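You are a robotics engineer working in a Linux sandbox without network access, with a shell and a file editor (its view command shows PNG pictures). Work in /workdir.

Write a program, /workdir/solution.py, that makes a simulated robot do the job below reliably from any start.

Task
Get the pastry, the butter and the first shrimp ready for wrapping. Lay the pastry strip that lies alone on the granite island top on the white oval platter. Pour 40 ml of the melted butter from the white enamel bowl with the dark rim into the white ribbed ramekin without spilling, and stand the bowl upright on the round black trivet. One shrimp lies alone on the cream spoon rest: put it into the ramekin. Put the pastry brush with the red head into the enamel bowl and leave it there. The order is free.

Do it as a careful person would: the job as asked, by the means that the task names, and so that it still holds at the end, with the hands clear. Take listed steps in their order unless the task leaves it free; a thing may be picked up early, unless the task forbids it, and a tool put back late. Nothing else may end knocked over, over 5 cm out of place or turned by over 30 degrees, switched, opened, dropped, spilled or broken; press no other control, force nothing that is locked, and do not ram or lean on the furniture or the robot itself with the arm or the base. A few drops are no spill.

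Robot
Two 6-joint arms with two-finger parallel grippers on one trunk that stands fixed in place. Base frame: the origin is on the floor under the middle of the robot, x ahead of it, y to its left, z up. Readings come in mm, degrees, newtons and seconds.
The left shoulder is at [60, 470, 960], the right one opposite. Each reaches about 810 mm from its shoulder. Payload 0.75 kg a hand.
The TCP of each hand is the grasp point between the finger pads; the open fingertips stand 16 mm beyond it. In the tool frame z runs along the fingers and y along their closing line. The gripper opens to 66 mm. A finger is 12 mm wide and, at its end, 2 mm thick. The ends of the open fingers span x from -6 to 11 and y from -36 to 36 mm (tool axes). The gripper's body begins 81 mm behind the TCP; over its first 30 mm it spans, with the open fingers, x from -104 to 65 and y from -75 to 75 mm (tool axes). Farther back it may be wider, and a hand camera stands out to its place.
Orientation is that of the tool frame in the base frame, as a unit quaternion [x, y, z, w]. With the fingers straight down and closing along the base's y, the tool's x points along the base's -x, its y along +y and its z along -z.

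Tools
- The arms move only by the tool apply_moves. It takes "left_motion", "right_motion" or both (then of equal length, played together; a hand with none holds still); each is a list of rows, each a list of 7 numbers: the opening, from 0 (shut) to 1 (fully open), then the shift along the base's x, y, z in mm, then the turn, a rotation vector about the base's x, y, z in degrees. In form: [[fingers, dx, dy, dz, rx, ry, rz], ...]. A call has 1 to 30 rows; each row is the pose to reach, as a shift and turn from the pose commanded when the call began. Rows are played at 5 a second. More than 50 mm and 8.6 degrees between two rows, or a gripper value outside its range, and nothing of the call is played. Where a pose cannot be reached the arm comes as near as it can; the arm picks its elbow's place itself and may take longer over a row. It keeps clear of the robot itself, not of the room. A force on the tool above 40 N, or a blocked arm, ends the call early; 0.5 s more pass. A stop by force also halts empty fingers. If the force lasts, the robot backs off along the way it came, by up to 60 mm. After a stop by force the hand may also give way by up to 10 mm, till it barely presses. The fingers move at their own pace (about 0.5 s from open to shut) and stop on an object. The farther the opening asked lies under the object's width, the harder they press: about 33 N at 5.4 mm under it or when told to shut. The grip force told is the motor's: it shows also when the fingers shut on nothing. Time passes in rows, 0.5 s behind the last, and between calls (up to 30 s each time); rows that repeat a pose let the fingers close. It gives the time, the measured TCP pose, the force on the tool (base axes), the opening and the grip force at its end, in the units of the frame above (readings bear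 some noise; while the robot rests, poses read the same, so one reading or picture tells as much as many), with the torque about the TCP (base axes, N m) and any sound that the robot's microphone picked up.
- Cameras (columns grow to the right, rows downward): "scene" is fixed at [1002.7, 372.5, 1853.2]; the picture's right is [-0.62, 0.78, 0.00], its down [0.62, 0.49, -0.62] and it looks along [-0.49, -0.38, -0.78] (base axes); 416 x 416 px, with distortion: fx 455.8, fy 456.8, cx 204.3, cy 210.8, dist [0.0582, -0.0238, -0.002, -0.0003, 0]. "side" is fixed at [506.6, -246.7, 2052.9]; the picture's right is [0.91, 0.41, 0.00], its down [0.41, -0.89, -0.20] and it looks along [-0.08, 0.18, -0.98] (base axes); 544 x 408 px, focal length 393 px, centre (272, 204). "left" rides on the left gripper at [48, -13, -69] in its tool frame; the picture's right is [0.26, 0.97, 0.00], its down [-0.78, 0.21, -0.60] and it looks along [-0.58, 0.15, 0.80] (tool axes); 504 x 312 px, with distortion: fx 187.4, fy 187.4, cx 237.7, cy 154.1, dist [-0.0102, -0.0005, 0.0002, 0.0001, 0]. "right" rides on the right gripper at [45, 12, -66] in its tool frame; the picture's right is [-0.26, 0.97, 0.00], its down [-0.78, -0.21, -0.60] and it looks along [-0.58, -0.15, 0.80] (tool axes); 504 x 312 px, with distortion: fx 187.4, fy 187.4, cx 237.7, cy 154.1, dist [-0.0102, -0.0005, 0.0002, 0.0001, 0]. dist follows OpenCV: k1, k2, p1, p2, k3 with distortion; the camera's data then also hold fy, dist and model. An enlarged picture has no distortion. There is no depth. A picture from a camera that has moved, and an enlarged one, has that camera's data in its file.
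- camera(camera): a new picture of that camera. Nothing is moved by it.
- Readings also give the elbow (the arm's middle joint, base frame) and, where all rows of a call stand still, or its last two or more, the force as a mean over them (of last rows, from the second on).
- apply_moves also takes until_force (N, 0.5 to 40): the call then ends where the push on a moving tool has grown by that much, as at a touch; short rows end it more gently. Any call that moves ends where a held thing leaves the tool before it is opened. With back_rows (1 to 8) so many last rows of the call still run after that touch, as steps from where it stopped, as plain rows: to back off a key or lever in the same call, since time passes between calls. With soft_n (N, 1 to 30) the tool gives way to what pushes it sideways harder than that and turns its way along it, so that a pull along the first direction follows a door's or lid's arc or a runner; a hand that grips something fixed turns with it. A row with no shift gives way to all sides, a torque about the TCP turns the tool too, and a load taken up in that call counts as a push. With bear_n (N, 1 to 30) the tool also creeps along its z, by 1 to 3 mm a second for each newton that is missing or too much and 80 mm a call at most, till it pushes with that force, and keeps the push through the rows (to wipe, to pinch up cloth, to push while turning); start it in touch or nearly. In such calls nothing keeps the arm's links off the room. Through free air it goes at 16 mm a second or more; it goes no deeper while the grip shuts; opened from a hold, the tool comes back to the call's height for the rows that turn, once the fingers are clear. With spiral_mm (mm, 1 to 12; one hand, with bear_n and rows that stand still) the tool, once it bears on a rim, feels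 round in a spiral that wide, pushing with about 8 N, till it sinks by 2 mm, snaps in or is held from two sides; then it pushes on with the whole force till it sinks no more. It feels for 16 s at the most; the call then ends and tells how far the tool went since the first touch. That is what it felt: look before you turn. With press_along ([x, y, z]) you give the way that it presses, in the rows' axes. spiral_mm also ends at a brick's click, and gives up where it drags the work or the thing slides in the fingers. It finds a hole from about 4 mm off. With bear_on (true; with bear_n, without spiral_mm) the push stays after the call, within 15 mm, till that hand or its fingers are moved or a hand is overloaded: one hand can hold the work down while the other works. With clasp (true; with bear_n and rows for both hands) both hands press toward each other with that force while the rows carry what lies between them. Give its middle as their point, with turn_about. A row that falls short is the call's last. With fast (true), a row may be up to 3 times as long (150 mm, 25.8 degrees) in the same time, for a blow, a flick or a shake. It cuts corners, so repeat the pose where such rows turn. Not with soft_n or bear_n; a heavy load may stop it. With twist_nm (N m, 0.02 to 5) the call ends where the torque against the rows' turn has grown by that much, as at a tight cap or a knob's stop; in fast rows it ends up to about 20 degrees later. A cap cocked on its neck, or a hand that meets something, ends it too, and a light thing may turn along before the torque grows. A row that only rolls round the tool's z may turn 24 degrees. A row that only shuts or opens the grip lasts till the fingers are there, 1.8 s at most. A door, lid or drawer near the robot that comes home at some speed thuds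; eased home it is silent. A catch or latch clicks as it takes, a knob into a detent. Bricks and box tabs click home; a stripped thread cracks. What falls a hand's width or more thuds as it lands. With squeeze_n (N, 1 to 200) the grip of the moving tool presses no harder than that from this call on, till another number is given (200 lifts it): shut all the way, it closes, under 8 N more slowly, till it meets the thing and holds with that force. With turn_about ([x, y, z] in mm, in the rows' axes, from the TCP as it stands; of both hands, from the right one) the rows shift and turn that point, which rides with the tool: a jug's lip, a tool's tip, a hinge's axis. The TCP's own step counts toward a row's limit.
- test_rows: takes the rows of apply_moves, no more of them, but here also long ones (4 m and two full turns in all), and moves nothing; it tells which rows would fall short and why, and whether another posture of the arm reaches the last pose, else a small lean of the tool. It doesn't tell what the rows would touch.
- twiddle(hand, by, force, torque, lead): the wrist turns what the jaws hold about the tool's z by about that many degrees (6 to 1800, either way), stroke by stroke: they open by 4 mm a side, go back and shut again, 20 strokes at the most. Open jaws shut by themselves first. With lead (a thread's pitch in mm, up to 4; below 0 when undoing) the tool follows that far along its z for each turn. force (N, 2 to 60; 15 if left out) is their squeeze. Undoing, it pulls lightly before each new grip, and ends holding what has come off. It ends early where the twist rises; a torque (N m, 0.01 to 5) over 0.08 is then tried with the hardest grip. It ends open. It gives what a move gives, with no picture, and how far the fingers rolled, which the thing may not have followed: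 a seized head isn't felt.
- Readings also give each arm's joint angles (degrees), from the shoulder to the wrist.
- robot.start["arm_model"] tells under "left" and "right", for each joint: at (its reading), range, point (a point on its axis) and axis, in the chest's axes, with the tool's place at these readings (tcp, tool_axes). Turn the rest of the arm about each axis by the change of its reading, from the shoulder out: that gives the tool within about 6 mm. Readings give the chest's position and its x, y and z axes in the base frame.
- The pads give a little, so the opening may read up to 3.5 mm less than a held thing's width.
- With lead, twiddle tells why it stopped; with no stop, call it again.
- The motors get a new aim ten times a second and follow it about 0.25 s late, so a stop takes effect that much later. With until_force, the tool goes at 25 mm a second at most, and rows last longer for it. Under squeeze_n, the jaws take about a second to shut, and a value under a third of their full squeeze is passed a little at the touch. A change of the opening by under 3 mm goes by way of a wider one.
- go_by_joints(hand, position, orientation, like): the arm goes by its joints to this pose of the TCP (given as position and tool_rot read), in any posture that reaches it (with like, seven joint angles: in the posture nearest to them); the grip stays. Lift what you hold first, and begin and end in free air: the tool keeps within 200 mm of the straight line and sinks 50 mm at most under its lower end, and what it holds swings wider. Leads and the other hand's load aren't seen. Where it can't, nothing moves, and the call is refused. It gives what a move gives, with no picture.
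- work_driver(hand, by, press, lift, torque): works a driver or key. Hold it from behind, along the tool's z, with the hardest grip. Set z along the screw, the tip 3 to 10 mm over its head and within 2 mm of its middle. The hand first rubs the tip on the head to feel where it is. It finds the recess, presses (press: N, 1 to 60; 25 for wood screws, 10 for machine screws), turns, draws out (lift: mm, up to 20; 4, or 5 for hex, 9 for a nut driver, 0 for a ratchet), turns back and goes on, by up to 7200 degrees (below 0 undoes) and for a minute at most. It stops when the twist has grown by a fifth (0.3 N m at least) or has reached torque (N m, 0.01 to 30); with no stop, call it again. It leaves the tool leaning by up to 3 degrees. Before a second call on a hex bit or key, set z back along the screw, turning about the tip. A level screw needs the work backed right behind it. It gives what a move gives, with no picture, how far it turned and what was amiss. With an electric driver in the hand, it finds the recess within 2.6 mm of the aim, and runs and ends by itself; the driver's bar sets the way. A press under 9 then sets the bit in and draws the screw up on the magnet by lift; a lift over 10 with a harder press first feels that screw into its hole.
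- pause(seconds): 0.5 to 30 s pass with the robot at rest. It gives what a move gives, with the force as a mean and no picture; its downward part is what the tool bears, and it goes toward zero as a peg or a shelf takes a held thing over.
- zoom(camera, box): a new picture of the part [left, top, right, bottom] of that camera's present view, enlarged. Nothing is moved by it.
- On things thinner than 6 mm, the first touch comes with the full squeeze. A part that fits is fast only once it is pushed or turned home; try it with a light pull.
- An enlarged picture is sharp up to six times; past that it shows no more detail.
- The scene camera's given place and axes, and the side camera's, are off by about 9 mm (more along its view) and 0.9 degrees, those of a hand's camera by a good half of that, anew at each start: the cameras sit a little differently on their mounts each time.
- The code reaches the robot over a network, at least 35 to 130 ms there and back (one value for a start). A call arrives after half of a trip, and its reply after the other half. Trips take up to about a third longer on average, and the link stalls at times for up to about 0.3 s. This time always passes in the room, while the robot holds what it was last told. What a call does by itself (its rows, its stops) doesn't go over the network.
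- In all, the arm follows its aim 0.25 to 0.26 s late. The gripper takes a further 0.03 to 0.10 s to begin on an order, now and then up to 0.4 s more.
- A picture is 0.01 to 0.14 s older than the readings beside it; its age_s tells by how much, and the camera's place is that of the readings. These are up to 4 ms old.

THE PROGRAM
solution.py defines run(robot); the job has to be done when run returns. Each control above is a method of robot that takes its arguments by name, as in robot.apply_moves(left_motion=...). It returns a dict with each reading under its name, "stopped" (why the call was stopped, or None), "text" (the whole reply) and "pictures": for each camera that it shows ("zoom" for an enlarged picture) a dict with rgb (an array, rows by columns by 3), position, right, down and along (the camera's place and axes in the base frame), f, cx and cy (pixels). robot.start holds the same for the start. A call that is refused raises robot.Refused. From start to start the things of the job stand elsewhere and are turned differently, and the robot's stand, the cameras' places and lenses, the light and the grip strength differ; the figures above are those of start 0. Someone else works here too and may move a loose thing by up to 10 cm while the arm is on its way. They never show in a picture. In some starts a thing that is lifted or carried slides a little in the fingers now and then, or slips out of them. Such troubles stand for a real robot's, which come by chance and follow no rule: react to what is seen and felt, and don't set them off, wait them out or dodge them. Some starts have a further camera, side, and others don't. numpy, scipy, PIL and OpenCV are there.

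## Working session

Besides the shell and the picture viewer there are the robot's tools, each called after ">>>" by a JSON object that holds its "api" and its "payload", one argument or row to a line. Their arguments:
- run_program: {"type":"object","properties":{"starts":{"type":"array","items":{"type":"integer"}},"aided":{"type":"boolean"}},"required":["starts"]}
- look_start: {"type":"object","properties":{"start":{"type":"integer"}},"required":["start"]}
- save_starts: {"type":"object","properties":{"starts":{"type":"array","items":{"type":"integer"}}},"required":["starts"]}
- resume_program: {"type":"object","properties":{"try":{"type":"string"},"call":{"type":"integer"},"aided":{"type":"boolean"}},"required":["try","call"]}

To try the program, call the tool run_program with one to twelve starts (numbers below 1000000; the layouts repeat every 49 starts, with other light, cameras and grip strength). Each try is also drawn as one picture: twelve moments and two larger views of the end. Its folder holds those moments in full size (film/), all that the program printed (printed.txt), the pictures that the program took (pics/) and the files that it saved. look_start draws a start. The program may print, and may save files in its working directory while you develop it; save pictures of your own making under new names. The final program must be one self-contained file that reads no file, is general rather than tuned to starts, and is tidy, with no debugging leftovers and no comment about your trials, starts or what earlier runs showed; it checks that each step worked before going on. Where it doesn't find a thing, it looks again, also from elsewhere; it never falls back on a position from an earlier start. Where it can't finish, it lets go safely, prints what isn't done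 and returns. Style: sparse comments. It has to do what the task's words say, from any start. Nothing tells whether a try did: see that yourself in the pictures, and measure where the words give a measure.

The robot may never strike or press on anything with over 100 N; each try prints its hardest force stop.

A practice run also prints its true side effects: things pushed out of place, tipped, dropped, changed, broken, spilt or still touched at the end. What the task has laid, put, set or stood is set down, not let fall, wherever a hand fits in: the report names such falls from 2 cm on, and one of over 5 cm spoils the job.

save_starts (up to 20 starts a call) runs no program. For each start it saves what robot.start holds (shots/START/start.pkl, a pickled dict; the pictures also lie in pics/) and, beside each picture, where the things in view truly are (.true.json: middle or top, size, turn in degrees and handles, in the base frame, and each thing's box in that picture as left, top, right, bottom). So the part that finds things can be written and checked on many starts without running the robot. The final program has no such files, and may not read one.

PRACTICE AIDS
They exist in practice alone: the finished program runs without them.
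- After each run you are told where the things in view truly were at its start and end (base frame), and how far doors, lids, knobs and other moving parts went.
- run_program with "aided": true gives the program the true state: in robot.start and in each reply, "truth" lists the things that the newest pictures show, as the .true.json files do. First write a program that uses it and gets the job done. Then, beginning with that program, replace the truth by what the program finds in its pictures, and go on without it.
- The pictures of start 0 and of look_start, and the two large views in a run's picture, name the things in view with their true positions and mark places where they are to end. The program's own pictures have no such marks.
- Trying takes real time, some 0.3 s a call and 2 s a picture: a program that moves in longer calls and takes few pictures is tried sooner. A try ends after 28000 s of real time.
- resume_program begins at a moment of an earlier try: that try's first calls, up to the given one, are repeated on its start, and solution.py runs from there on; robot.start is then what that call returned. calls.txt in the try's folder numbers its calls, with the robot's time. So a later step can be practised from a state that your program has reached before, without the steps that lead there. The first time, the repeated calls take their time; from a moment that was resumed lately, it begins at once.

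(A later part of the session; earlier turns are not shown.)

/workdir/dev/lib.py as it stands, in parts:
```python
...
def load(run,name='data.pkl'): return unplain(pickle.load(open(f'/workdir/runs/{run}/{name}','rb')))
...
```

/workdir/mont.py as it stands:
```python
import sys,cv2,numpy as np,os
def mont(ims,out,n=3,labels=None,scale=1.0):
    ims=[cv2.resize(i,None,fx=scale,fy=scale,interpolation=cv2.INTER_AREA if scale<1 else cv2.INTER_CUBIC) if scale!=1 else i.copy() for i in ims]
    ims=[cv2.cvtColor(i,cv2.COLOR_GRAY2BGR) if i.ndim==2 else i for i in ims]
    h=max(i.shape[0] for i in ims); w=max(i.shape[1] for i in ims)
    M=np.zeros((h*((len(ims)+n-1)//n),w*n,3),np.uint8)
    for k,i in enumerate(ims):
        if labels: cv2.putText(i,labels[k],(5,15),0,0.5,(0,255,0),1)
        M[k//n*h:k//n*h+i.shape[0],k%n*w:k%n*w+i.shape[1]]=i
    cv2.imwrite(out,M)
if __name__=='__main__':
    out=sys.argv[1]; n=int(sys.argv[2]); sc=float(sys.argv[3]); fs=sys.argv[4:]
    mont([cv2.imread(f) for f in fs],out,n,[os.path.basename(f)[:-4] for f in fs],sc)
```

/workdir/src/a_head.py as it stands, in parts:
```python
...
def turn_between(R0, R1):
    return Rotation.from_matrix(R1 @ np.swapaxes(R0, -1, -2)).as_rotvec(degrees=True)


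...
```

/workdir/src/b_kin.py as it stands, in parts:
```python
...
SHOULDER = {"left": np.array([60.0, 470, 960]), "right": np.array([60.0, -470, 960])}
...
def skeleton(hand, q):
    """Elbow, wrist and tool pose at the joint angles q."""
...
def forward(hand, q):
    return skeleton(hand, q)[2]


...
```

View /tmp/a.png

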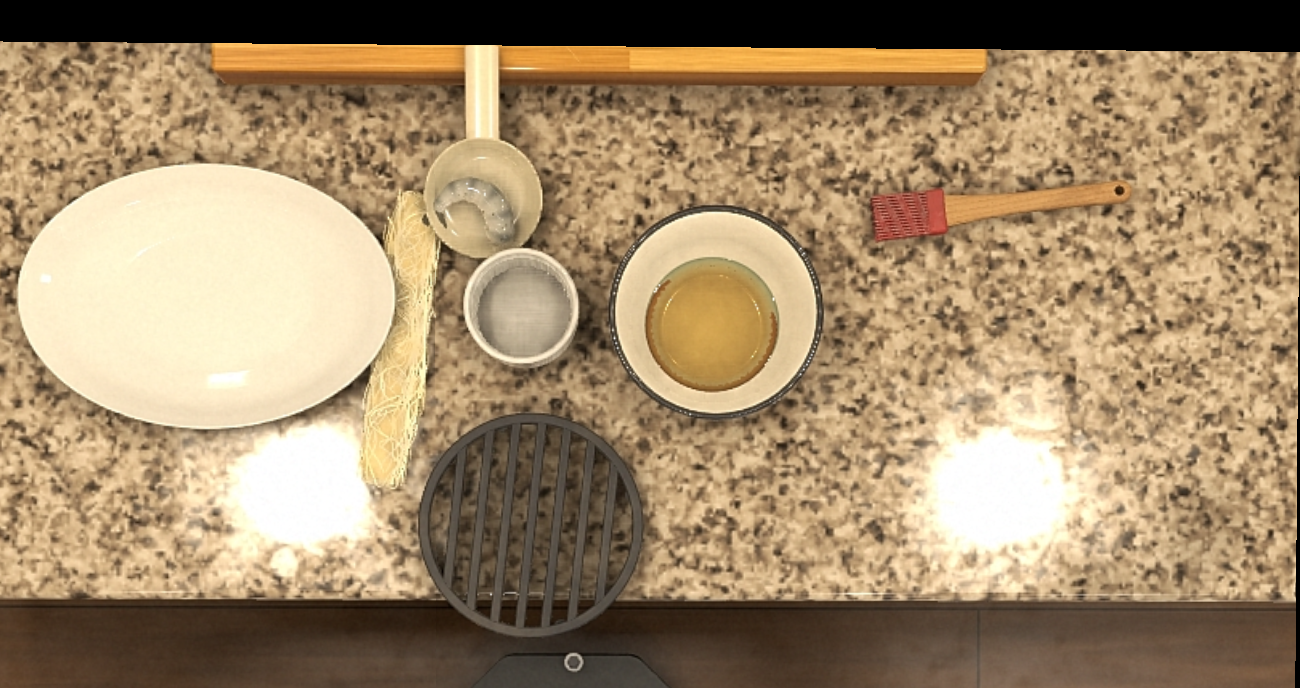

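```bash
cd /workdir/dev && cat > t11.py <<'E'
from lib import *
for run in ['008_start5','008_start8']:
    D=load(run); print(run)
    last={}
    for tag,h,aim,q,T,t,F,M in D['log']:
        if h=='left' and tag!='cal': continue
        d=q-last.get(h,q); last[h]=q
        el,wr,Tt=skeleton(h,q); r=lambda p: np.hypot(*(p-SHOULDER[h])[:2])
        print(f'{tag:5s} {h[0]} {t:5.1f}',' '.join(f'{a:6.2f}' for a in np.clip(d,-9.99,9.99)),'|',' '.join(f'{a:5.2f}' for a in aim-q),'|',' '.join(f'{a:4.0f}' for a in q),f'{r(el):4.0f} {r(wr):4.0f} {r(Tt[:3,3]):4.0f}')
E
python3 t11.py
```

```text
008_start5
jump  r   2.4   0.00   0.00   0.00   0.00   0.00   0.00 | -0.20 -1.50 -0.10 -0.10  0.00 -0.30 |  -20  -14   90    0  100    0   12  280  292
cal   r   7.0   9.99   9.99  -9.99  -0.10   1.50  -0.50 |  0.39 -0.07 -0.85  0.00  0.32  0.20 |    1    1   78    0  102   -0   67  361  359
cal   l   7.0   0.00   0.00   0.00   0.00   0.00   0.00 | -0.29 -0.17 -0.75 -0.20  0.42  0.10 |   -1    2   78    0  101   -0   67  362  360
cal   r   8.9  -2.70   3.00   7.10   9.99  -9.99  -2.20 |  0.11 -0.30 -0.10  0.44 -0.18  0.14 |   -2    4   85   23   83   -2   82  382  415
cal   l   8.9   2.50   2.70   6.90  -9.99  -9.99   2.10 |  0.19 -0.10  0.20 -0.54 -0.38  0.26 |    1    4   84  -23   84    2   81  381  415
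cal   r  12.4   9.99   9.99  -9.99  -9.99   3.60   9.99 |  0.38 -0.20 -1.26 -0.40  0.36  0.40 |   20   17   62    0   87  110  147  441  489
cal   l  12.4  -9.99   9.99  -9.99   9.99   3.60  -9.99 | -0.18 -0.20 -0.86  0.10  0.16 -0.20 |  -20   17   61   -0   87 -110  147  441  489
cal   r  15.0   0.60   8.40  -5.40  -0.10  -9.99   9.99 |  0.27 -0.41 -0.50 -0.30 -0.69  0.50 |   20   26   56    0   54  150  184  481  619
cal   l  15.0  -0.40   8.60  -5.20  -0.20  -9.99  -9.99 | -0.27 -0.61 -0.30  0.30 -0.79 -0.30 |  -20   26   56   -0   55 -150  185  482  619
cal   r  18.9  -4.60  -5.60   8.90  -9.99   9.99  -9.99 | -0.27 -2.72  0.64 -0.24 -0.41 -0.36 |   16   20   65  -26   82   61  159  459  508
cal   l  18.9   4.70  -6.10   9.80   9.99   9.99   9.99 |  0.17 -2.42 -0.06  0.44  0.19  0.46 |  -16   20   66   26   81  -61  158  457  508
cal   r  23.6   7.50  -9.99   9.99   9.99   7.70  -9.99 |  0.23 -1.65  0.04  0.00  0.21 -0.10 |   23   -3   90    0   90  -70   42  341  354
cal   l  23.6  -7.90  -9.99   9.99  -9.99   8.20   9.99 |  0.07 -1.85 -0.06 -0.10  0.31  0.40 |  -24   -3   90    0   90   70   43  342  354
cal   r  25.6   9.99   9.99  -9.99   0.00   7.10   9.99 |  0.18 -0.71 -0.12 -0.00 -0.27  0.50 |   36   20   54    0   97  -20  161  450  481
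cal   l  25.6  -9.99   9.99  -9.99   0.00   6.60  -9.99 |  0.02  0.09 -1.62 -0.10  0.33 -0.20 |  -36   20   55    0   96   20  157  447  478
      r  35.1  -9.99  -9.99   9.99   0.80  -9.99   9.99 |  0.03 -2.38  0.41  0.07 -0.50  0.52 |   18    6   76    1   80   -3   90  387  450
      r  37.2   9.30  -9.99   9.99   0.60  -9.99   0.00 |  0.19 -1.61  0.61 -0.53 -0.86  0.52 |   28  -15  132    1   18   -3   19  248  387
      r  39.7  -9.20   9.99  -9.99  -0.60   9.99   0.30 | -0.07  0.32 -1.89  0.07  0.90  0.22 |   18    3   78    1   78   -3   76  372  442
      r  41.6  -6.20   9.99  -9.99   0.10   9.99   0.00 | -0.04 -0.08 -1.26 -0.03  0.27  0.22 |   12   18   56    1   96   -3  149  437  471
      r  48.2   0.00   9.99  -9.60   0.00  -9.99  -9.99 |  0.03 -0.50 -0.49 -0.03 -0.58 -0.08 |   12   32   46    1   52 -168  210  504  655
roll  r  50.9  -0.90   4.10   7.50  -0.20  -9.99   4.90 | -0.10 -0.12 -0.31  0.17 -0.34  0.02 |   11   36   54    1   20 -163  225  525  713
roll  r  53.0   0.00   0.40   0.00  -0.50  -0.10   9.99 | -0.10 -0.52 -0.31  0.67 -0.24 -0.38 |   11   37   54    0   20 -122  227  527  714
roll  r  55.0   0.00   0.10   0.00   0.30  -0.10   9.99 | -0.10 -0.62 -0.31  0.37 -0.14 -0.18 |   11   37   54    0   20  -82  227  527  715
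roll  r  57.2  -0.10   0.00   0.00   0.50   0.20   9.99 |  0.00 -0.62 -0.31 -0.13 -0.34  0.42 |   11   37   54    1   20  -43  227  527  714
roll  r  59.5   0.00   0.10  -0.10  -0.20  -0.20   9.99 |  0.00 -0.72 -0.21  0.07 -0.14  0.12 |   11   37   54    1   20   -3  227  527  715
roll  r  61.8   0.00   0.00   0.00  -0.50   0.30   9.99 |  0.00 -0.72 -0.21  0.57 -0.44 -0.18 |   11   37   54    0   20   38  227  527  715
roll  r  64.0   0.00   0.00   0.00   0.60  -0.20   9.99 |  0.00 -0.72 -0.21 -0.03 -0.24  0.02 |   11   37   54    1   20   77  227  527  715
roll  r  66.2   0.00   0.10   0.00   0.10   0.10   9.99 |  0.00 -0.82 -0.21 -0.13 -0.34  0.42 |   11   37   54    1   20  117  228  528  715
roll  r  68.4   0.00   0.00   0.00   0.30  -0.40   9.99 |  0.00 -0.82 -0.21 -0.43  0.06  0.72 |   11   37   54    1   19  157  228  528  716
roll  r  70.3  -1.90  -9.99   9.99  -0.40   9.99  -9.99 | -0.28 -2.61  0.17 -0.03  0.17 -0.38 |    9   21   68    1   58  138  164  464  574
roll  r  73.1  -0.20  -0.20   0.30  -0.20   0.30  -9.99 | -0.08 -2.41 -0.13  0.17 -0.13 -0.48 |    9   21   68    1   58   68  163  463  572
roll  r  75.9   0.00   0.00   0.10   0.20   0.20  -9.99 | -0.08 -2.41 -0.23 -0.03 -0.33 -0.38 |    9   21   68    1   58   -2  163  463  571
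roll  r  78.6   0.00  -0.10   0.20  -0.40  -0.20  -9.99 | -0.08 -2.31 -0.43  0.37 -0.13 -0.68 |    9   21   68    0   58  -72  162  462  571
roll  r  81.4  -0.10  -0.10  -0.10   0.30   0.10  -9.99 |  0.02 -2.21 -0.33  0.07 -0.23 -0.28 |    9   21   68    1   58 -142  162  462  571
step  r  85.8   1.80   5.00  -8.30  -0.10  -9.99   9.99 |  0.05 -0.17 -1.13  0.17 -0.17  0.02 |   11   26   60    1   47   -3  184  483  630
step  r  86.8   0.00   0.10   7.40  -0.10  -7.70   0.30 |  0.05 -0.57 -0.40  0.27 -0.30 -0.28 |   11   26   67    1   39   -2  184  484  631
pause r  88.0   0.00   0.00   0.20   0.00  -0.20   0.00 |  0.05 -0.57 -0.60  0.27 -0.10 -0.28 |   11   26   68    1   39   -2  184  484  631
pause r  89.6   0.10   0.00   0.10   0.00   0.00   0.00 | -0.05 -0.57 -0.70  0.27 -0.10 -0.28 |   11   26   68    1   39   -2  184  484  631
step  r  90.4   0.00   0.30   5.50   0.00  -6.50   0.00 | -0.05  0.00  0.07  0.27 -0.74 -0.28 |   11   26   73    1   32   -2  185  482  631
pause r  91.7   0.00   0.10   0.30   0.00  -0.30   0.00 | -0.05 -0.10 -0.23  0.27 -0.44 -0.28 |   11   26   74    1   32   -2  186  482  630
pause r  93.3   0.00   0.00   0.10   0.00   0.00   0.00 | -0.05 -0.10 -0.33  0.27 -0.44 -0.28 |   11   26   74    1   32   -2  186  482  630
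step  r  94.1   0.00   0.20   0.40   0.00  -0.80   0.00 | -0.05 -0.12 -0.05  0.27 -0.50 -0.28 |   11   26   74    1   31   -2  187  482  631
step  r  95.0   0.00   0.20   0.30   0.00  -0.40   0.00 | -0.05 -0.24 -0.09  0.27 -0.44 -0.28 |   11   27   74    1   31   -2  188  482  631
step  r  95.8   0.00   0.00   0.00   0.10   0.40  -0.10 | -0.05 -0.43 -0.76  0.17  0.01 -0.18 |   11   27   74    1   31   -2  188  482  630
step  r  96.6   0.00   0.00  -0.40   0.00   0.80   0.00 | -0.05 -0.60 -1.05  0.17  0.07 -0.18 |   11   27   74    1   32   -2  188  483  630
step  r  97.5   0.00   0.00  -1.00   0.00   1.00   0.00 | -0.05 -0.75 -0.76  0.17 -0.06 -0.18 |   11   27   73    1   33   -2  188  483  630
step  r  98.4   0.00   0.00  -0.60   0.10   0.80  -0.10 | -0.05 -0.89 -0.89  0.07  0.02 -0.08 |   11   27   72    1   34   -2  188  484  630
step  r  99.2   0.00   0.00  -1.40   0.00   1.80   0.00 | -0.05 -1.12 -1.04  0.07 -0.01 -0.08 |   11   27   71    1   36   -2  188  485  631
step  r 100.0   0.00   0.00  -3.40  -0.10   3.60   0.00 | -0.05 -1.39 -1.03  0.17  0.06 -0.08 |   11   27   68    1   39   -2  188  487  632
pause r 101.2   0.00   0.00  -0.20   0.00   0.20   0.00 | -0.05 -1.39 -0.83  0.17 -0.14 -0.08 |   11   27   67    1   40   -2  188  487  632
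pause r 102.8   0.00   0.00  -0.10   0.00   0.00   0.00 | -0.05 -1.39 -0.73  0.17 -0.14 -0.08 |   11   27   67    1   40   -2  188  487  632
step  r 103.8   0.20   0.00  -0.40  -0.30   0.10   0.30 |  0.01 -1.26 -0.55  0.47 -0.16 -0.38 |   11   27   67    0   40   -2  188  487  633
step  r 104.6   0.30   0.00  -0.30  -0.10   0.20   0.10 | -0.02 -1.12 -0.47  0.57 -0.28 -0.48 |   11   27   66    0   40   -2  188  487  633
step  r 105.6   0.00   0.00  -0.10   0.20   0.10  -0.20 | -0.29 -1.26 -0.15  0.37 -0.46 -0.28 |   11   27   66    0   40   -2  188  487  633
step  r 106.5  -0.40   0.00   0.00   0.30   0.10  -0.40 | -0.15 -1.39  0.07  0.07 -0.64  0.12 |   11   27   66    1   40   -3  188  487  633
step  r 107.3  -0.10   0.00   0.00  -0.30  -0.20   0.40 | -0.32 -1.52  0.27  0.37 -0.52 -0.28 |   11   27   66    0   40   -2  188  487  634
step  r 108.2  -0.10   0.00  -0.70   0.00   0.10   0.00 | -0.31 -0.38 -0.86  0.37  0.08 -0.28 |   11   27   66    0   40   -2  188  487  635
step  r 109.0  -0.30   2.30  -3.80   0.20   1.50  -0.20 | -0.17 -0.32 -0.94  0.17  0.09 -0.08 |   10   29   62    1   42   -2  197  497  645
step  r 109.8   0.00   0.10   0.80   0.00  -0.30   0.00 | -0.09 -1.62  0.24  0.17 -0.39 -0.08 |   10   29   63    1   41   -2  198  497  644
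step  r 110.7   0.10  -0.90   3.60  -0.10  -1.40   0.10 | -0.02 -3.02  0.37  0.27 -0.42 -0.18 |   10   28   66    1   40   -2  194  493  636
step  r 111.7  -0.80   9.99  -9.99   0.30   9.99  -0.20 | -0.15 -0.40 -0.65 -0.03 -0.32  0.02 |   10   43   38    1   52   -3  247  543  690
pause r 112.8   0.00   0.20  -0.50  -0.20   0.20   0.00 | -0.15 -0.60 -0.15  0.17 -0.52  0.02 |   10   43   37    1   52   -3  248  543  691
pause r 114.5   0.00   0.10  -0.10   0.00   0.00   0.00 | -0.15 -0.70 -0.05  0.17 -0.52  0.02 |   10   43   37    1   52   -3  248  543  691
step  r 115.5   0.00   0.20   9.99   0.00  -8.80   0.00 | -0.15 -2.49  0.34  0.17 -0.72  0.02 |   10   43   47    1   44   -3  248  548  692
pause r 116.6  -0.10  -0.10   0.20   0.00  -0.20   0.00 | -0.05 -2.39  0.14  0.17 -0.52  0.02 |   10   43   48    1   43   -3  248  548  692
pause r 118.2   0.00   0.00   0.10   0.00   0.00   0.00 | -0.05 -2.39  0.04  0.17 -0.52  0.02 |   10   43   48    1   43   -3  248  548  692
step  r 119.1   0.00   1.20  -4.90   0.10   2.10   0.00 | -0.19 -0.21 -1.23  0.07  0.17  0.02 |   10   44   43    1   45   -3  252  551  699
step  r 120.0  -0.20   4.00  -7.40   0.10   3.50  -0.20 | -0.12 -0.02 -1.65 -0.03  0.30  0.22 |    9   48   35    1   49   -3  263  561  709
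step  r 120.9  -0.10  -0.80   5.80   0.10  -2.80  -0.10 |  0.11 -3.41  0.37 -0.13 -0.53  0.32 |    9   47   41    1   46   -3  261  561  703
step  r 121.7   0.40  -9.20   9.99  -0.40  -7.00   0.40 |  0.14 -3.21  0.80  0.27 -0.67 -0.08 |   10   38   57    1   39   -2  232  531  675
pause r 122.8   0.00  -0.30   0.60   0.00  -0.10   0.10 |  0.14 -2.91  0.20  0.27 -0.57 -0.18 |   10   38   58    1   39   -2  231  530  673
pause r 124.5   0.10   0.00   0.10   0.00  -0.10   0.00 |  0.04 -2.91  0.10  0.27 -0.47 -0.18 |   10   38   58    1   39   -2  231  530  673
step  r 125.5   0.00  -0.10  -9.30  -0.10   9.30   0.20 |  0.04 -2.20 -1.22  0.37  0.26 -0.38 |   10   38   48    0   48   -2  231  530  673
pause r 126.6   0.00  -0.10  -0.20   0.00   0.10   0.00 |  0.04 -2.10 -1.02  0.37  0.16 -0.38 |   10   38   48    0   48   -2  231  530  673
pause r 128.3   0.00   0.00  -0.10   0.00   0.00   0.00 |  0.04 -2.10 -0.92  0.37  0.16 -0.38 |   10   38   48    0   48   -2  231  530  674
008_start8
jump  r   2.1   0.00   0.00   0.00   0.00   0.00   0.00 | -0.10 -1.50  0.20  0.00 -0.40 -0.10 |  -20  -14   90    0  100    0   12  279  291
cal   r   5.8   9.99   9.99  -9.99   0.00   1.00   0.00 | -0.01  0.03 -1.15  0.00  0.42 -0.10 |    2    1   78    0  101    0   66  361  359
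cal   l   5.8   0.00   0.00   0.00   0.00   0.00   0.00 |  0.01 -0.27 -0.45 -0.10  0.02  0.20 |   -2    2   77    0  102   -0   68  362  360
cal   r   7.7  -2.70   3.00   6.40   9.99  -9.99  -2.10 | -0.29 -0.20  0.30  0.64 -0.18 -0.26 |   -1    4   84   23   83   -2   82  382  416
cal   l   7.7   2.80   2.40   7.50  -9.99  -9.99   2.20 |  0.19  0.10 -0.10 -0.44 -0.08  0.26 |    1    4   85  -23   83    2   80  380  415
cal   r  11.1   9.99   9.99  -9.99  -9.99   3.60   9.99 |  0.28 -0.20 -1.16 -0.30  0.36  0.50 |   20   17   62    0   87  110  147  441  489
cal   l  11.1  -9.99   9.99  -9.99   9.99   3.80  -9.99 |  0.02 -0.20 -0.86 -0.00  0.26 -0.30 |  -20   17   61   -0   87 -110  147  441  490
cal   r  13.6   0.60   8.40  -5.00  -0.30  -9.99   9.99 |  0.17 -0.41 -0.80 -0.00 -0.29  0.30 |   21   26   57    0   54  150  184  482  619
cal   l  13.6  -0.20   8.10  -4.50  -0.10  -9.99  -9.99 | -0.27 -0.11 -1.00  0.10  0.11 -0.70 |  -20   26   57   -0   54 -149  183  480  619
cal   r  17.4  -4.90  -5.70   8.80  -9.99   9.99  -9.99 | -0.07 -2.62  0.44 -0.44 -0.01 -0.06 |   16   20   65  -26   82   60  159  458  509
cal   l  17.4   4.70  -5.20   8.50   9.99   9.99   9.99 |  0.17 -2.82  0.54  0.44 -0.21  0.26 |  -16   20   65   26   82  -61  160  459  509
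cal   r  22.0   7.90  -9.99   9.99   9.99   8.20  -9.99 |  0.03 -1.75  0.04  0.30  0.11 -0.20 |   24   -3   90   -0   90  -70   42  342  354
cal   l  22.0  -7.70  -9.99   9.99  -9.99   7.80   9.99 | -0.13 -1.75 -0.06 -0.20  0.31  0.50 |  -24   -3   90    0   90   70   42  342  354
cal   r  24.1   9.99   9.99  -9.99   0.20   6.10   9.99 |  0.08  0.19 -1.72  0.10  0.63  0.10 |   36   20   56   -0   96  -20  157  447  478
cal   l  24.1  -9.99   9.99  -9.99  -0.20   6.80  -9.99 | -0.08 -0.21 -0.92  0.00  0.13 -0.20 |  -36   20   55   -0   96   20  159  448  479
      r  33.4  -9.99  -9.99   9.99   1.90  -9.99   9.99 | -0.31 -2.17  0.35  0.11 -0.44  0.33 |   19    6   76    2   79   -4   89  385  450
      r  35.4   9.20  -9.99   9.99  -0.60  -9.99   1.10 | -0.04 -1.39  0.34  0.71 -0.80 -0.77 |   28  -15  132    1   18   -2   20  247  387
      r  37.7  -9.30   9.99  -9.99   0.70   9.99  -1.00 | -0.21  0.13 -1.65  0.01  0.76  0.23 |   18    3   78    2   78   -3   77  373  443
      r  39.5  -6.20   9.99  -9.99  -0.10   9.99   0.20 | -0.18 -0.26 -0.82  0.11  0.03  0.03 |   12   18   55    2   96   -3  150  437  473
      r  46.0   0.00   9.99  -8.50   0.20  -9.99  -9.99 | -0.10 -0.28 -1.15 -0.09  0.18 -0.17 |   12   32   47    2   51 -168  209  503  656
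roll  r  48.6  -1.00   4.70   6.40   0.10  -9.99   4.70 | -0.13 -0.50  0.12 -0.19 -0.28  0.13 |   11   37   53    2   20 -163  227  527  715
roll  r  50.7   0.00   0.10   0.20  -0.70  -0.20   9.99 | -0.13 -0.60 -0.08  0.51 -0.08 -0.27 |   11   37   53    1   19 -123  227  527  716
roll  r  52.8   0.00   0.00   0.10   0.10   0.20   9.99 | -0.13 -0.60 -0.18  0.41 -0.28  0.03 |   11   37   54    2   20  -83  227  527  715
roll  r  54.9  -0.10   0.10   0.00   0.40   0.00   9.99 | -0.03 -0.70 -0.18  0.01 -0.28  0.43 |   11   37   54    2   20  -44  227  527  715
roll  r  57.0   0.00   0.00   0.00   0.00   0.00   9.99 | -0.03 -0.70 -0.18  0.01 -0.28  0.43 |   11   37   54    2   20   -4  227  527  715
roll  r  59.2   0.00   0.00   0.10   0.10   0.20   9.99 | -0.03 -0.70 -0.28 -0.09 -0.48  0.33 |   11   37   54    2   20   36  227  527  715
roll  r  61.3   0.00   0.10  -0.10  -0.20  -0.10   9.99 | -0.03 -0.80 -0.18  0.11 -0.38 -0.07 |   11   37   54    2   20   77  228  528  716
roll  r  63.4   0.00   0.00   0.10   0.60   0.00   9.99 | -0.03 -0.80 -0.28 -0.49 -0.38  0.73 |   11   37   54    2   20  116  228  528  715
roll  r  65.5   0.00   0.00   0.00   0.50  -0.20   9.99 | -0.03 -0.80 -0.28 -0.99 -0.18  1.33 |   11   37   54    3   20  156  228  528  716
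roll  r  67.4  -2.20  -9.99   9.99  -0.80   9.99  -9.99 | -0.01 -2.39 -0.30 -0.19  0.43  0.13 |    9   21   68    2   57  137  163  463  574
roll  r  70.1   0.00  -0.10   0.10  -0.10   0.50  -9.99 | -0.01 -2.29 -0.40 -0.09 -0.07 -0.17 |    9   21   68    2   58   67  162  462  573
roll  r  72.8   0.00  -0.10   0.00  -0.10   0.00  -9.99 | -0.01 -2.19 -0.40  0.01 -0.07 -0.07 |    9   21   68    2   58   -3  162  462  572
roll  r  75.5   0.00  -0.10   0.00   0.00   0.20  -9.99 | -0.01 -2.09 -0.40  0.01 -0.27 -0.07 |    9   21   68    2   58  -73  161  461  572
roll  r  78.3   0.00   0.00   0.00   0.00  -0.30  -9.99 | -0.01 -2.09 -0.40  0.01  0.03 -0.17 |    9   21   68    2   58 -143  161  461  573
step  r  82.6   1.60   5.40  -8.80   0.00  -9.99   9.99 |  0.21 -0.45 -0.69  0.01 -0.51  0.53 |   11   26   59    2   47   -4  185  484  632
step  r  83.6   0.10   0.20   7.10  -0.30  -7.80   0.70 |  0.11 -0.95  0.34  0.31 -0.54 -0.17 |   11   26   66    2   39   -3  186  486  634
pause r  84.7   0.00   0.00   0.20   0.00  -0.10   0.00 |  0.11 -0.95  0.14  0.31 -0.44 -0.17 |   11   26   67    2   39   -3  186  486  634
pause r  86.3   0.00   0.00   0.00   0.00   0.00   0.00 |  0.11 -0.95  0.14  0.31 -0.44 -0.17 |   11   26   67    2   39   -3  186  486  634
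step  r  87.3   0.10   0.30   6.20   0.50  -6.90  -0.50 |  0.01 -0.38  0.21 -0.19 -0.68  0.33 |   11   26   73    2   32   -4  187  483  633
pause r  88.4   0.00   0.00   0.20   0.00  -0.20  -0.10 |  0.01 -0.38  0.01 -0.19 -0.48  0.43 |   11   26   73    2   32   -4  187  483  633
pause r  90.0   0.00   0.00   0.10   0.00   0.00   0.00 |  0.01 -0.38 -0.09 -0.19 -0.48  0.43 |   11   26   73    2   32   -4  187  483  632
step  r  90.8   0.00   0.20   0.30   0.00  -0.70   0.00 |  0.01 -0.40  0.28 -0.19 -0.64  0.43 |   11   27   73    2   31   -4  188  483  633
step  r  91.6   0.00   0.20   0.20   0.10  -0.40   0.00 |  0.01 -0.53  0.35 -0.29 -0.58  0.43 |   11   27   74    2   31   -4  189  484  634
step  r  92.4  -0.10   0.00   0.10  -0.10   0.40   0.00 |  0.11 -0.71 -0.42 -0.19 -0.12  0.43 |   11   27   74    2   31   -4  189  484  632
step  r  93.3   0.00   0.00  -0.50   0.00   0.90   0.00 |  0.11 -0.88 -0.61 -0.19 -0.16  0.43 |   11   27   73    2   32   -4  189  484  632
step  r  94.1   0.00   0.00  -0.60   0.00   0.90   0.00 |  0.11 -1.04 -0.72 -0.19 -0.20  0.43 |   11   27   73    2   33   -4  189  485  632
step  r  94.9   0.00   0.00  -0.70   0.00   0.80   0.00 |  0.11 -1.18 -0.76 -0.19 -0.12  0.43 |   11   27   72    2   34   -4  189  485  632
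step  r  95.7   0.00   0.00  -1.50   0.00   1.70   0.10 |  0.11 -1.41 -0.80 -0.19 -0.04  0.33 |   11   27   70    2   36   -4  189  486  633
step  r  96.5   0.00   0.00  -3.10  -0.30   3.50   0.40 |  0.11 -1.68 -1.10  0.11  0.12 -0.07 |   11   27   67    2   39   -3  189  488  633
pause r  97.7   0.10   0.00  -0.20   0.00   0.10   0.00 |  0.01 -1.68 -0.90  0.11  0.02 -0.07 |   11   27   67    2   39   -3  189  488  634
pause r  99.3   0.00   0.00  -0.10   0.00   0.00   0.00 |  0.01 -1.68 -0.80  0.11  0.02 -0.07 |   11   27   67    2   39   -3  189  488  634
step  r 100.1   0.10  -0.10  -0.30  -0.30   0.20   0.40 |  0.18 -1.44 -0.71  0.41 -0.10 -0.47 |   11   27   67    2   40   -3  188  488  634
step  r 100.9   0.30   0.00  -0.30   0.20   0.40   0.00 |  0.15 -1.31 -0.63  0.21 -0.42 -0.47 |   11   27   66    2   40   -3  188  488  634
step  r 101.7   0.00   0.00  -0.10   0.40   0.00  -0.50 | -0.12 -1.44 -0.31 -0.19 -0.50  0.03 |   11   27   66    2   40   -3  188  488  634
step  r 102.5  -0.10   0.00   0.00  -0.40   0.00   0.20 | -0.29 -1.58 -0.10  0.21 -0.58 -0.17 |   11   27   66    2   40   -3  188  488  634
step  r 103.3  -0.40   0.00   0.00   0.10   0.00  -0.20 | -0.16 -1.70  0.11  0.11 -0.66  0.03 |   11   27   66    2   40   -3  188  488  634
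step  r 104.1  -0.10   0.10  -1.30   0.10   0.40  -0.20 | -0.14 -0.67 -0.43  0.01 -0.36  0.23 |   11   27   65    2   40   -3  189  489  637
step  r 104.9  -0.10   2.00  -3.20   0.00   1.10   0.30 | -0.20 -0.31 -1.10  0.01  0.05 -0.07 |   10   29   62    2   41   -3  197  497  646
step  r 105.7   0.00   0.10   0.60   0.00  -0.30   0.00 | -0.12 -1.60  0.27  0.01 -0.42 -0.07 |   10   29   62    2   41   -3  198  497  645
step  r 106.5   0.00  -1.00   3.70  -0.10  -1.40   0.10 |  0.04 -2.90  0.31  0.11 -0.46 -0.17 |   10   28   66    2   40   -3  193  493  637
step  r 107.6  -0.80   9.99  -9.99   0.30   9.99  -0.40 | -0.08 -0.48 -0.91 -0.19 -0.16  0.23 |   10   43   38    2   52   -3  247  543  691
pause r 108.7   0.00   0.40  -0.80   0.00   0.30   0.00 | -0.08 -0.88 -0.11 -0.19 -0.46  0.23 |   10   43   37    2   52   -3  248  544  692
pause r 110.3   0.00   0.00  -0.10   0.00   0.00   0.00 | -0.08 -0.88 -0.01 -0.19 -0.46  0.23 |   10   43   37    2   52   -3  248  544  692
step  r 111.3   0.00   0.40   9.99  -0.10  -9.00   0.00 | -0.08 -2.87  0.08 -0.09 -0.46  0.23 |   10   44   47    2   43   -3  250  550  694
pause r 112.4   0.00  -0.10   0.40  -0.10  -0.40   0.20 | -0.08 -2.77 -0.32  0.01 -0.06  0.03 |   10   43   48    2   43   -3  249  549  693
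pause r 114.0   0.00   0.00   0.10   0.00  -0.10   0.00 | -0.08 -2.77 -0.42  0.01  0.04  0.03 |   10   43   48    2   43   -3  249  549  693
step  r 114.8  -0.10   0.60  -4.80  -0.10   2.30   0.00 | -0.12  0.01 -1.80  0.11  0.53  0.03 |   10   44   43    2   45   -3  251  551  699
step  r 115.6  -0.10   4.10  -7.70   0.00   3.60   0.00 | -0.15  0.10 -1.91  0.11  0.56  0.03 |   10   48   35    2   48   -3  263  561  710
step  r 116.5   0.00  -0.90   5.80   0.00  -2.80   0.00 | -0.02 -3.19  0.10  0.11 -0.27  0.03 |   10   47   41    2   46   -3  261  560  704
step  r 117.3   0.30  -9.20   9.99  -0.10  -7.10   0.20 |  0.11 -2.99  0.34  0.21 -0.30 -0.17 |   10   38   57    2   39   -3  232  530  675
pause r 118.4   0.00  -0.30   0.70  -0.10  -0.30   0.10 |  0.11 -2.69 -0.36  0.31 -0.00 -0.27 |   10   38   58    2   38   -3  231  529  674
pause r 120.0   0.00  -0.10   0.10   0.00   0.00   0.00 |  0.11 -2.59 -0.46  0.31 -0.00 -0.27 |   10   38   58    2   38   -3  230  529  673
step  r 121.0   0.00  -0.20  -9.70   0.00   9.60  -0.10 |  0.11 -1.79 -1.38  0.31  0.42 -0.17 |   10   37   48    2   48   -3  230  529  674
pause r 122.1   0.00   0.00  -0.30   0.00   0.20   0.00 |  0.11 -1.79 -1.08  0.31  0.22 -0.17 |   10   37   48    2   48   -3  230  529  674
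pause r 123.7   0.00   0.00  -0.10   0.00   0.00   0.00 |  0.11 -1.79 -0.98  0.31  0.22 -0.17 |   10   37   48    2   48   -3  230  528  674
```

```bash
cd /workdir/dev && cat > t12.py <<'E'
from lib import *
def jac(h,q):
    T=forward(h,q); J=np.zeros((6,6))
    for j in range(6):
        d=np.zeros(6); d[j]=0.01; T1=forward(h,q+d)
        J[:3,j]=(T1[:3,3]-T[:3,3])/1000/np.radians(0.01); J[3:,j]=turn_between(T[:3,:3],T1[:3,:3])/0.01
    return J
for run in ['008_start5','008_start8']:
    D=load(run); E=[];TA=[];G=[]
    for tag,h,aim,q,T,t,F,M in D['log']:
        if h=='right' and tag in('pause','step','roll'):
            J=jac(h,q); TA.append(J.T@np.r_[F,M]); E.append(aim-q); G.append(J.T@[0,0,-1,0,0,0])
    E,TA,G=map(np.array,(E,TA,G))
    for j in range(6):
        A=np.c_[E[:,j],np.ones(len(E)),G[:,j]]; x=np.linalg.lstsq(A,TA[:,j],rcond=None)[0]; print(j,x,(A@x-TA[:,j]).std(),TA[:,j].std())
E
python3 t12.py; head -c 3000 ../runs/008_start5/calls.txt; tail -5 ../runs/008_start5/printed.txt
```

```text
0 [-3.26 -0.25  0.  ] 0.38635562997972256 0.5020377618434255
1 [-0.43  4.47 -7.17] 2.227116051646582 2.293400413735721
2 [ -6.55 -11.54  20.98] 2.519680013063255 4.1326191361489855
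3 [ -0.   -0.1 -66. ] 0.08068502576225998 0.08777831867241023
4 [ 5.36 -3.61 33.76] 2.2698674967359844 2.738075163134698
5 [-0.02 -0.    0.  ] 0.045491520722336906 0.04580338217235686
0 [-2.2   0.18  0.  ] 0.4127369546275399 0.47388599135828774
1 [-0.23  6.49 -9.64] 2.4535813120208276 2.5004743953731605
2 [ -6.41 -13.2   25.28] 2.98491776197122 4.399891414504667
3 [ 0.03  0.01 -2.25] 0.10931650589691887 0.10962380561470517
4 [ 2.57 -3.27 27.29] 2.8072820539875476 2.9260023481994866
5 [-0.1  0.   0. ] 0.048561103689544846 0.05842632125315904
1 2.4 s go_by_joints
2 4.7 s go_by_joints
3 4.8 s zoom
4 5.0 s zoom
5 5.1 s zoom
6 5.2 s zoom
7 5.4 s zoom
8 7.0 s apply_moves
9 7.2 s camera
10 7.3 s camera
11 8.9 s apply_moves
12 9.0 s camera
13 9.2 s camera
14 12.4 s apply_moves
15 12.6 s camera
16 12.7 s camera
17 15.0 s apply_moves
18 15.1 s camera
19 15.2 s camera
20 18.9 s apply_moves
21 19.0 s camera
22 19.1 s camera
23 23.6 s apply_moves
24 23.7 s camera
25 23.8 s camera
26 25.6 s apply_moves
27 25.8 s camera
28 25.9 s camera
29 32.7 s zoom
30 32.8 s zoom
31 33.0 s zoom
32 33.1 s zoom
33 33.2 s zoom
34 33.4 s zoom
35 33.5 s zoom
36 35.1 s apply_moves
37 37.2 s apply_moves
38 37.3 s zoom
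39 37.4 s zoom
40 37.5 s zoom
41 37.7 s zoom
42 37.8 s zoom
43 38.0 s zoom
44 38.1 s zoom
45 39.7 s apply_moves
46 41.6 s apply_moves
47 41.7 s zoom
48 41.8 s zoom
49 42.0 s zoom
50 42.1 s zoom
51 46.7 s apply_moves
52 48.2 s apply_moves
53 48.3 s zoom
54 48.4 s zoom
55 48.5 s zoom
56 48.7 s zoom
57 48.8 s zoom
58 48.9 s zoom
59 49.1 s zoom
60 49.2 s zoom
61 49.3 s zoom
62 49.4 s zoom
63 50.9 s apply_moves
64 51.0 s zoom
65 53.0 s apply_moves
66 53.2 s zoom
67 55.0 s apply_moves
68 55.1 s zoom
69 57.2 s apply_moves
70 57.3 s zoom
71 59.5 s apply_moves
72 59.6 s zoom
73 61.8 s apply_moves
74 62.0 s zoom
75 64.0 s apply_moves
76 64.4 s zoom
77 66.2 s apply_moves
78 66.3 s zoom
79 68.4 s apply_moves
80 68.5 s zoom
81 70.3 s apply_moves
82 70.5 s zoom
83 73.1 s apply_moves
84 73.2 s zoom
85 75.9 s apply_moves
86 76.0 s zoom
87 78.6 s apply_moves
88 78.8 s zoom
89 81.4 s apply_moves
90 81.5 s zoom
91 85.8 s apply_moves
92 86.8 s apply_moves
93 88.0 s pause
94 89.6 s pause
95 90.4 s apply_moves
96 91.7 s pause
97 93.3 s pause
98 94.1 s apply_moves
99 95.0 s apply_moves
100 95.8 s apply_moves
101 96.6 s apply_moves
102 97.5 s apply_moves
103 98.4 s apply_moves
104 99.2 s apply_moves
105 100.0 s apply_moves
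106 101.2 s pause
107 102.8 s pause
108 103.8 s apply_moves
109 104.6 s apply_moves
110 105.6 s apply_moves
111 106.5 s apply_moves
112 107.3 s apply_moves
113 108.2 s apply_moves
114 109.0 s apply_moves
115 109.8 s apply_moves
116 110.7 s apply_moves
117 111.7 s apply_moves
118 112.8 s pause
119 114.5 s pause
120 115.5 s apply_moves
121 116.6 s pause
122 118.2 s pause
123 119.1 s apply_moves
124 120.0 s apply_moves
125 120.9 s apply_moves
126 121.7 s apply_moves
127 122.8 s pause
128 124.5 s pause
129 125.5 s apply_moves
130 126.6 s pause
131 128.3 s pause
       -0.22569523]), 'right': array([ 2.97738522e-01,  2.17309228e+00,  4.43529301e+00, -8.08489968e-01,
       -3.04627207e-03,  6.91772507e-02])} {'left': array([-1.22821232,  0.14652732, -0.33063476,  3.08827501,  0.6714279 ,
        0.33021618]), 'right': array([ 0.20895461,  0.30974   , -0.40898825, -0.8706006 ,  0.96921947,
        2.57533227])} 25.6 119.86256814002991
128.3 465.5429503917694
```

```bash
cd /workdir/dev && cat > t12.py <<'E'
from lib import *
for run in ['008_start5']:
    D=load(run)
    for tag,h,aim,q,T,t,F,M in D['log'][-45:]:
        print(tag,np.round(q),aim-q,np.array(F),np.array(M))
E
python3 t12.py; cat ../runs/006_start1/printed.txt | head -60 | cut -c1-300
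```

```text
roll [ 9. 21. 68.  1. 58. 68.] [-0.08 -2.41 -0.13  0.17 -0.13 -0.48] [ 8.8  1.2 -2.4] [-0.04 -0.29 -0.04]
roll [ 9. 21. 68.  1. 58. -2.] [-0.08 -2.41 -0.23 -0.03 -0.33 -0.38] [20.2  2.8  4.6] [ 0.07  0.34 -0.05]
roll [  9.  21.  68.   0.  58. -72.] [-0.08 -2.31 -0.43  0.37 -0.13 -0.68] [ 2.6 -0.4 -5.6] [ 0.12 -0.28 -0.02]
roll [   9.   21.   68.    1.   58. -142.] [ 0.02 -2.21 -0.33  0.07 -0.23 -0.28] [14.4  2.6  2.4] [-0.05  0.31 -0.03]
step [11. 26. 60.  1. 47. -3.] [ 0.05 -0.17 -1.13  0.17 -0.17  0.02] [-19.3  -4.2  -6.3] [0.01 0.24 0.04]
step [11. 26. 67.  1. 39. -2.] [ 0.05 -0.57 -0.4   0.27 -0.3  -0.28] [7.6 0.4 5.5] [-0.02  0.28 -0.02]
pause [11. 26. 68.  1. 39. -2.] [ 0.05 -0.57 -0.6   0.27 -0.1  -0.28] [9.1 1.  6.6] [-0.05  0.33  0.01]
pause [11. 26. 68.  1. 39. -2.] [-0.05 -0.57 -0.7   0.27 -0.1  -0.28] [6.8 0.3 4.1] [-0.03  0.31  0.04]
step [11. 26. 73.  1. 32. -2.] [-0.05  0.    0.07  0.27 -0.74 -0.28] [2.6 0.5 6.1] [-0.09  0.24  0.  ]
pause [11. 26. 74.  1. 32. -2.] [-0.05 -0.1  -0.23  0.27 -0.44 -0.28] [ 3.5 -0.7  6.2] [-0.13  0.32 -0.01]
pause [11. 26. 74.  1. 32. -2.] [-0.05 -0.1  -0.33  0.27 -0.44 -0.28] [1.7 0.1 4.5] [-0.11  0.28  0.01]
step [11. 26. 74.  1. 31. -2.] [-0.05 -0.12 -0.05  0.27 -0.5  -0.28] [4.  0.7 6.4] [-0.11  0.34 -0.02]
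step [11. 27. 74.  1. 31. -2.] [-0.05 -0.24 -0.09  0.27 -0.44 -0.28] [-0.3 -0.7  4.5] [-0.11  0.33  0.  ]
step [11. 27. 74.  1. 31. -2.] [-0.05 -0.43 -0.76  0.17  0.01 -0.18] [-13.3  -2.1  -2.4] [ 0.   -0.32 -0.01]
step [11. 27. 74.  1. 32. -2.] [-0.05 -0.6  -1.05  0.17  0.07 -0.18] [-18.1  -4.   -4.9] [ 0.04 -0.27 -0.02]
step [11. 27. 73.  1. 33. -2.] [-0.05 -0.75 -0.76  0.17 -0.06 -0.18] [-18.1  -3.5  -4.7] [ 0.03 -0.28 -0.01]
step [11. 27. 72.  1. 34. -2.] [-0.05 -0.89 -0.89  0.07  0.02 -0.08] [-16.2  -2.2  -6.2] [ 0.02 -0.33 -0.01]
step [11. 27. 71.  1. 36. -2.] [-0.05 -1.12 -1.04  0.07 -0.01 -0.08] [-13.   -1.2  -6.5] [ 0.06 -0.29 -0.01]
step [11. 27. 68.  1. 39. -2.] [-0.05 -1.39 -1.03  0.17  0.06 -0.08] [-10.7  -2.5  -7.6] [ 0.14 -0.22  0.03]
pause [11. 27. 67.  1. 40. -2.] [-0.05 -1.39 -0.83  0.17 -0.14 -0.08] [-9.4 -2.  -6.6] [ 0.12 -0.28  0.03]
pause [11. 27. 67.  1. 40. -2.] [-0.05 -1.39 -0.73  0.17 -0.14 -0.08] [-7.1 -2.1 -6. ] [ 0.12 -0.24  0.01]
step [11. 27. 67.  0. 40. -2.] [ 0.01 -1.26 -0.55  0.47 -0.16 -0.38] [-14.8  -2.8  -6.9] [ 0.01 -0.28 -0.02]
step [11. 27. 66.  0. 40. -2.] [-0.02 -1.12 -0.47  0.57 -0.28 -0.48] [-16.7  -4.   -6.3] [ 0.12 -0.27  0.02]
step [11. 27. 66.  0. 40. -2.] [-0.29 -1.26 -0.15  0.37 -0.46 -0.28] [-5.6 -0.1 -1.5] [-0.04  0.03 -0.02]
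step [11. 27. 66.  1. 40. -3.] [-0.15 -1.39  0.07  0.07 -0.64  0.12] [-10.9  -1.5  -5.4] [ 0.1  -0.31  0.  ]
step [11. 27. 66.  0. 40. -2.] [-0.32 -1.52  0.27  0.37 -0.52 -0.28] [10.1  2.9  4.1] [0.   0.32 0.04]
step [11. 27. 66.  0. 40. -2.] [-0.31 -0.38 -0.86  0.37  0.08 -0.28] [-21.4  -3.1  -7.2] [ 0.02 -0.26 -0.01]
step [10. 29. 62.  1. 42. -2.] [-0.17 -0.32 -0.94  0.17  0.09 -0.08] [-23.1  -2.7  -7. ] [-0.03 -0.28 -0.06]
step [10. 29. 63.  1. 41. -2.] [-0.09 -1.62  0.24  0.17 -0.39 -0.08] [14.1  2.9  5.4] [-0.12  0.33  0.  ]
step [10. 28. 66.  1. 40. -2.] [-0.02 -3.02  0.37  0.27 -0.42 -0.18] [25.3  3.2  2.9] [0.03 0.28 0.03]
step [10. 43. 38.  1. 52. -3.] [-0.15 -0.4  -0.65 -0.03 -0.32  0.02] [-28.1  -4.4  -9.8] [ 0.09 -0.13  0.01]
pause [10. 43. 37.  1. 52. -3.] [-0.15 -0.6  -0.15  0.17 -0.52  0.02] [-13.4  -1.7  -2.4] [0.08 0.12 0.03]
pause [10. 43. 37.  1. 52. -3.] [-0.15 -0.7  -0.05  0.17 -0.52  0.02] [-12.2  -2.3  -0.8] [0.05 0.11 0.04]
step [10. 43. 47.  1. 44. -3.] [-0.15 -2.49  0.34  0.17 -0.72  0.02] [27.5  5.2  3.5] [-0.05  0.25  0.01]
pause [10. 43. 48.  1. 43. -3.] [-0.05 -2.39  0.14  0.17 -0.52  0.02] [26.6  4.2  4.3] [-0.1   0.32  0.  ]
pause [10. 43. 48.  1. 43. -3.] [-0.05 -2.39  0.04  0.17 -0.52  0.02] [23.3  4.7  2.2] [-0.09  0.29  0.  ]
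step [10. 44. 43.  1. 45. -3.] [-0.19 -0.21 -1.23  0.07  0.17  0.02] [-30.   -3.6  -6.6] [-0.01 -0.27 -0.03]
step [ 9. 48. 35.  1. 49. -3.] [-0.12 -0.02 -1.65 -0.03  0.3   0.22] [-32.8  -5.   -7.1] [-0.01 -0.27 -0.02]
step [ 9. 47. 41.  1. 46. -3.] [ 0.11 -3.41  0.37 -0.13 -0.53  0.32] [36.8  5.6  3.8] [-0.04  0.31  0.  ]
step [10. 38. 57.  1. 39. -2.] [ 0.14 -3.21  0.8   0.27 -0.67 -0.08] [27.4  3.2  1.3] [ 0.06  0.2  -0.01]
pause [10. 38. 58.  1. 39. -2.] [ 0.14 -2.91  0.2   0.27 -0.57 -0.18] [29.   3.9  1.5] [0.02 0.31 0.06]
pause [10. 38. 58.  1. 39. -2.] [ 0.04 -2.91  0.1   0.27 -0.47 -0.18] [25.9  3.8  0.6] [0.01 0.3  0.02]
step [10. 38. 48.  0. 48. -2.] [ 0.04 -2.2  -1.22  0.37  0.26 -0.38] [-6.7 -1.8 -7.8] [ 0.07 -0.18  0.04]
pause [10. 38. 48.  0. 48. -2.] [ 0.04 -2.1  -1.02  0.37  0.16 -0.38] [-6.8 -2.  -7.8] [ 0.05 -0.28  0.01]
pause [10. 38. 48.  0. 48. -2.] [ 0.04 -2.1  -0.92  0.37  0.16 -0.38] [ 2.8 -0.1 -4.7] [ 0.08 -0.07  0.  ]
20 right p [ 555.3 -452.7  995.8] err [-4.7 -2.7 -4.2] rot [ 0.   0.7 -0.1] F [-10.8, -0.5, -0.7] q [2.3, 14.8, 0.0, 84.9, -1.0, 61.1, 2.7] w 33.1 None
20 right p [ 559.2 -450.7  962.2] err [-0.8 -0.7  2.2] rot [-0.1 -0.1 -0. ] F [4.2, -1.0, 5.9] q [2.6, 16.4, 0.0, 89.3, -1.2, 54.2, 3.1] w 33.1 None
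touch right p [ 556.7 -450.2  934.5] err [0. 0. 0.] rot [0. 0. 0.] F [-7.8, -0.7, -1.9] q [2.8, 17.7, 0.0, 92.8, -1.6, 49.5, 3.5] w 33.1 stopped in row 12 (right hand): the force on the tool changed by as much as was asked; the commanded pose now lies on the row's line, as far along as the tool got
["stopped in row 12 (right hand): the force on the tool changed by as much as was asked; the commanded pose now lies on the row's line, as far along as the tool got"]
45 right p [ 563.3 -450.6  993.2] err [ 3.3 -0.6 -6.8] rot [0.1 1.8 0. ] F [16.1, 1.2, 0.9] q [3.0, 5.7, 0.0, 106.5, -4.7, 24.7, 6.5] w 33.1 None
45 right p [ 563.1 -450.1  969.9] err [ 3.1 -0.1  9.9] rot [ 0.1 -0.   0. ] F [2.3, -0.8, 6.2] q [3.1, 7.2, 0.0, 110.5, -6.9, 17.4, 8.8] w 33.1 None
touch right p [ 562.6 -448.8  937. ] err [0. 0. 0.] rot [0. 0. 0.] F [-2.9, 0.0, -2.3] q [3.1, 10.2, 0.0, 113.7, -9.2, 10.7, 10.8] w 33.1 stopped in row 15 (right hand): the force on the tool changed by as much as was asked; the commanded pose now lies on the row's line, as far along as the tool got
["stopped in row 15 (right hand): the force on the tool changed by as much as was asked; the commanded pose now lies on the row's line, as far along as the tool got"]
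55 right p [ 560.7 -451.9  991.7] err [ 0.7 -1.9 -8.3] rot [ 0.1  2.4 -0.9] F [15.8, 1.1, -0.6] q [3.4, 3.7, 0.0, 114.7, -19.8, 9.7, 22.1] w 33.1 None
55 right p [ 559.3 -452.5  969.6] err [-0.7 -2.5  9.6] rot [ 0.8  0.6 -1. ] F [1.3, 1.5, 2.1] q [3.2, 5.5, 0.0, 118.3, -57.4, 3.5, 60.4] w 33.1 None
touch right p [ 559.7 -449.7  927.2] err [0. 0. 0.] rot [0. 0. 0.] F [1.1, -0.1, -3.1] q [3.7, 10.8, 0.0, 121.3, -152.1, 7.5, 154.1] w 32.9 stopped in row 16 (right hand): the force on the tool changed by as much as was asked; the commanded pose now lies on the row's line, as far along as the tool g
["stopped in row 16 (right hand): the force on the tool changed by as much as was asked; the commanded pose now lies on the row's line, as far along as the tool got"]
62 right p [ 561.6 -449.7  984.8] err [  1.6   0.3 -15.2] rot [ 0.5  5.9 -0.2] F [15.3, 2.8, -3.3] q [3.4, 4.3, 0.0, 117.6, -52.4, 3.4, 54.8] w 33.1 None
62 right p [ 560.9 -449.7  960.3] err [0.9 0.3 0.3] rot [ 2.1  4.2 -1.8] F [2.0, -2.5, 3.1] q [3.7, 7.0, 0.0, 120.8, -146.5, 6.4, 151.4] w 33.1 None
touch right p [ 560.9 -449.3  926.2] err [0. 0. 0.] rot [0. 0. 0.] F [1.7, 0.6, -2.9] q [3.7, 11.5, 0.0, 123.0, -165.3, 13.0, 167.4] w 32.9 stopped in row 14 (right hand): the force on the tool changed by as much as was asked; the commanded pose now lies on the row's line, as far along as the tool g
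["stopped in row 14 (right hand): the force on the tool changed by as much as was asked; the commanded pose now lies on the row's line, as far along as the tool got"]
70 right p [ 557.7 -448.9  972.9] err [ -2.3   1.1 -27.1] rot [ 0.2 13.9 -0.1] F [0.9, 2.0, -1.4] q [3.7, 4.9, 0.0, 119.4, -93.2, 3.1, 95.4] w 33.1 None
70 right p [ 561.4 -448.6  955.7] err [ 1.4  1.4 -4.3] rot [ 0.7 11.4 -0.4] F [4.0, -0.9, 6.1] q [3.7, 7.7, 0.0, 121.5, -157.2, 8.4, 160.1] w 33.1 None
touch right p [ 562.2 -448.9  926.1] err [0. 0. 0.] rot [0. 0. 0.] F [-3.4, 0.0, -2.6] q [3.7, 12.0, 0.0, 123.6, -167.3, 15.5, 169.7] w 32.9 stopped in row 13 (right hand): the force on the tool changed by as much as was asked; the commanded pose now lies on the row's line, as far along as the tool 
["stopped in row 13 (right hand): the force on the tool changed by as much as was asked; the commanded pose now lies on the row's line, as far along as the tool got"]
```

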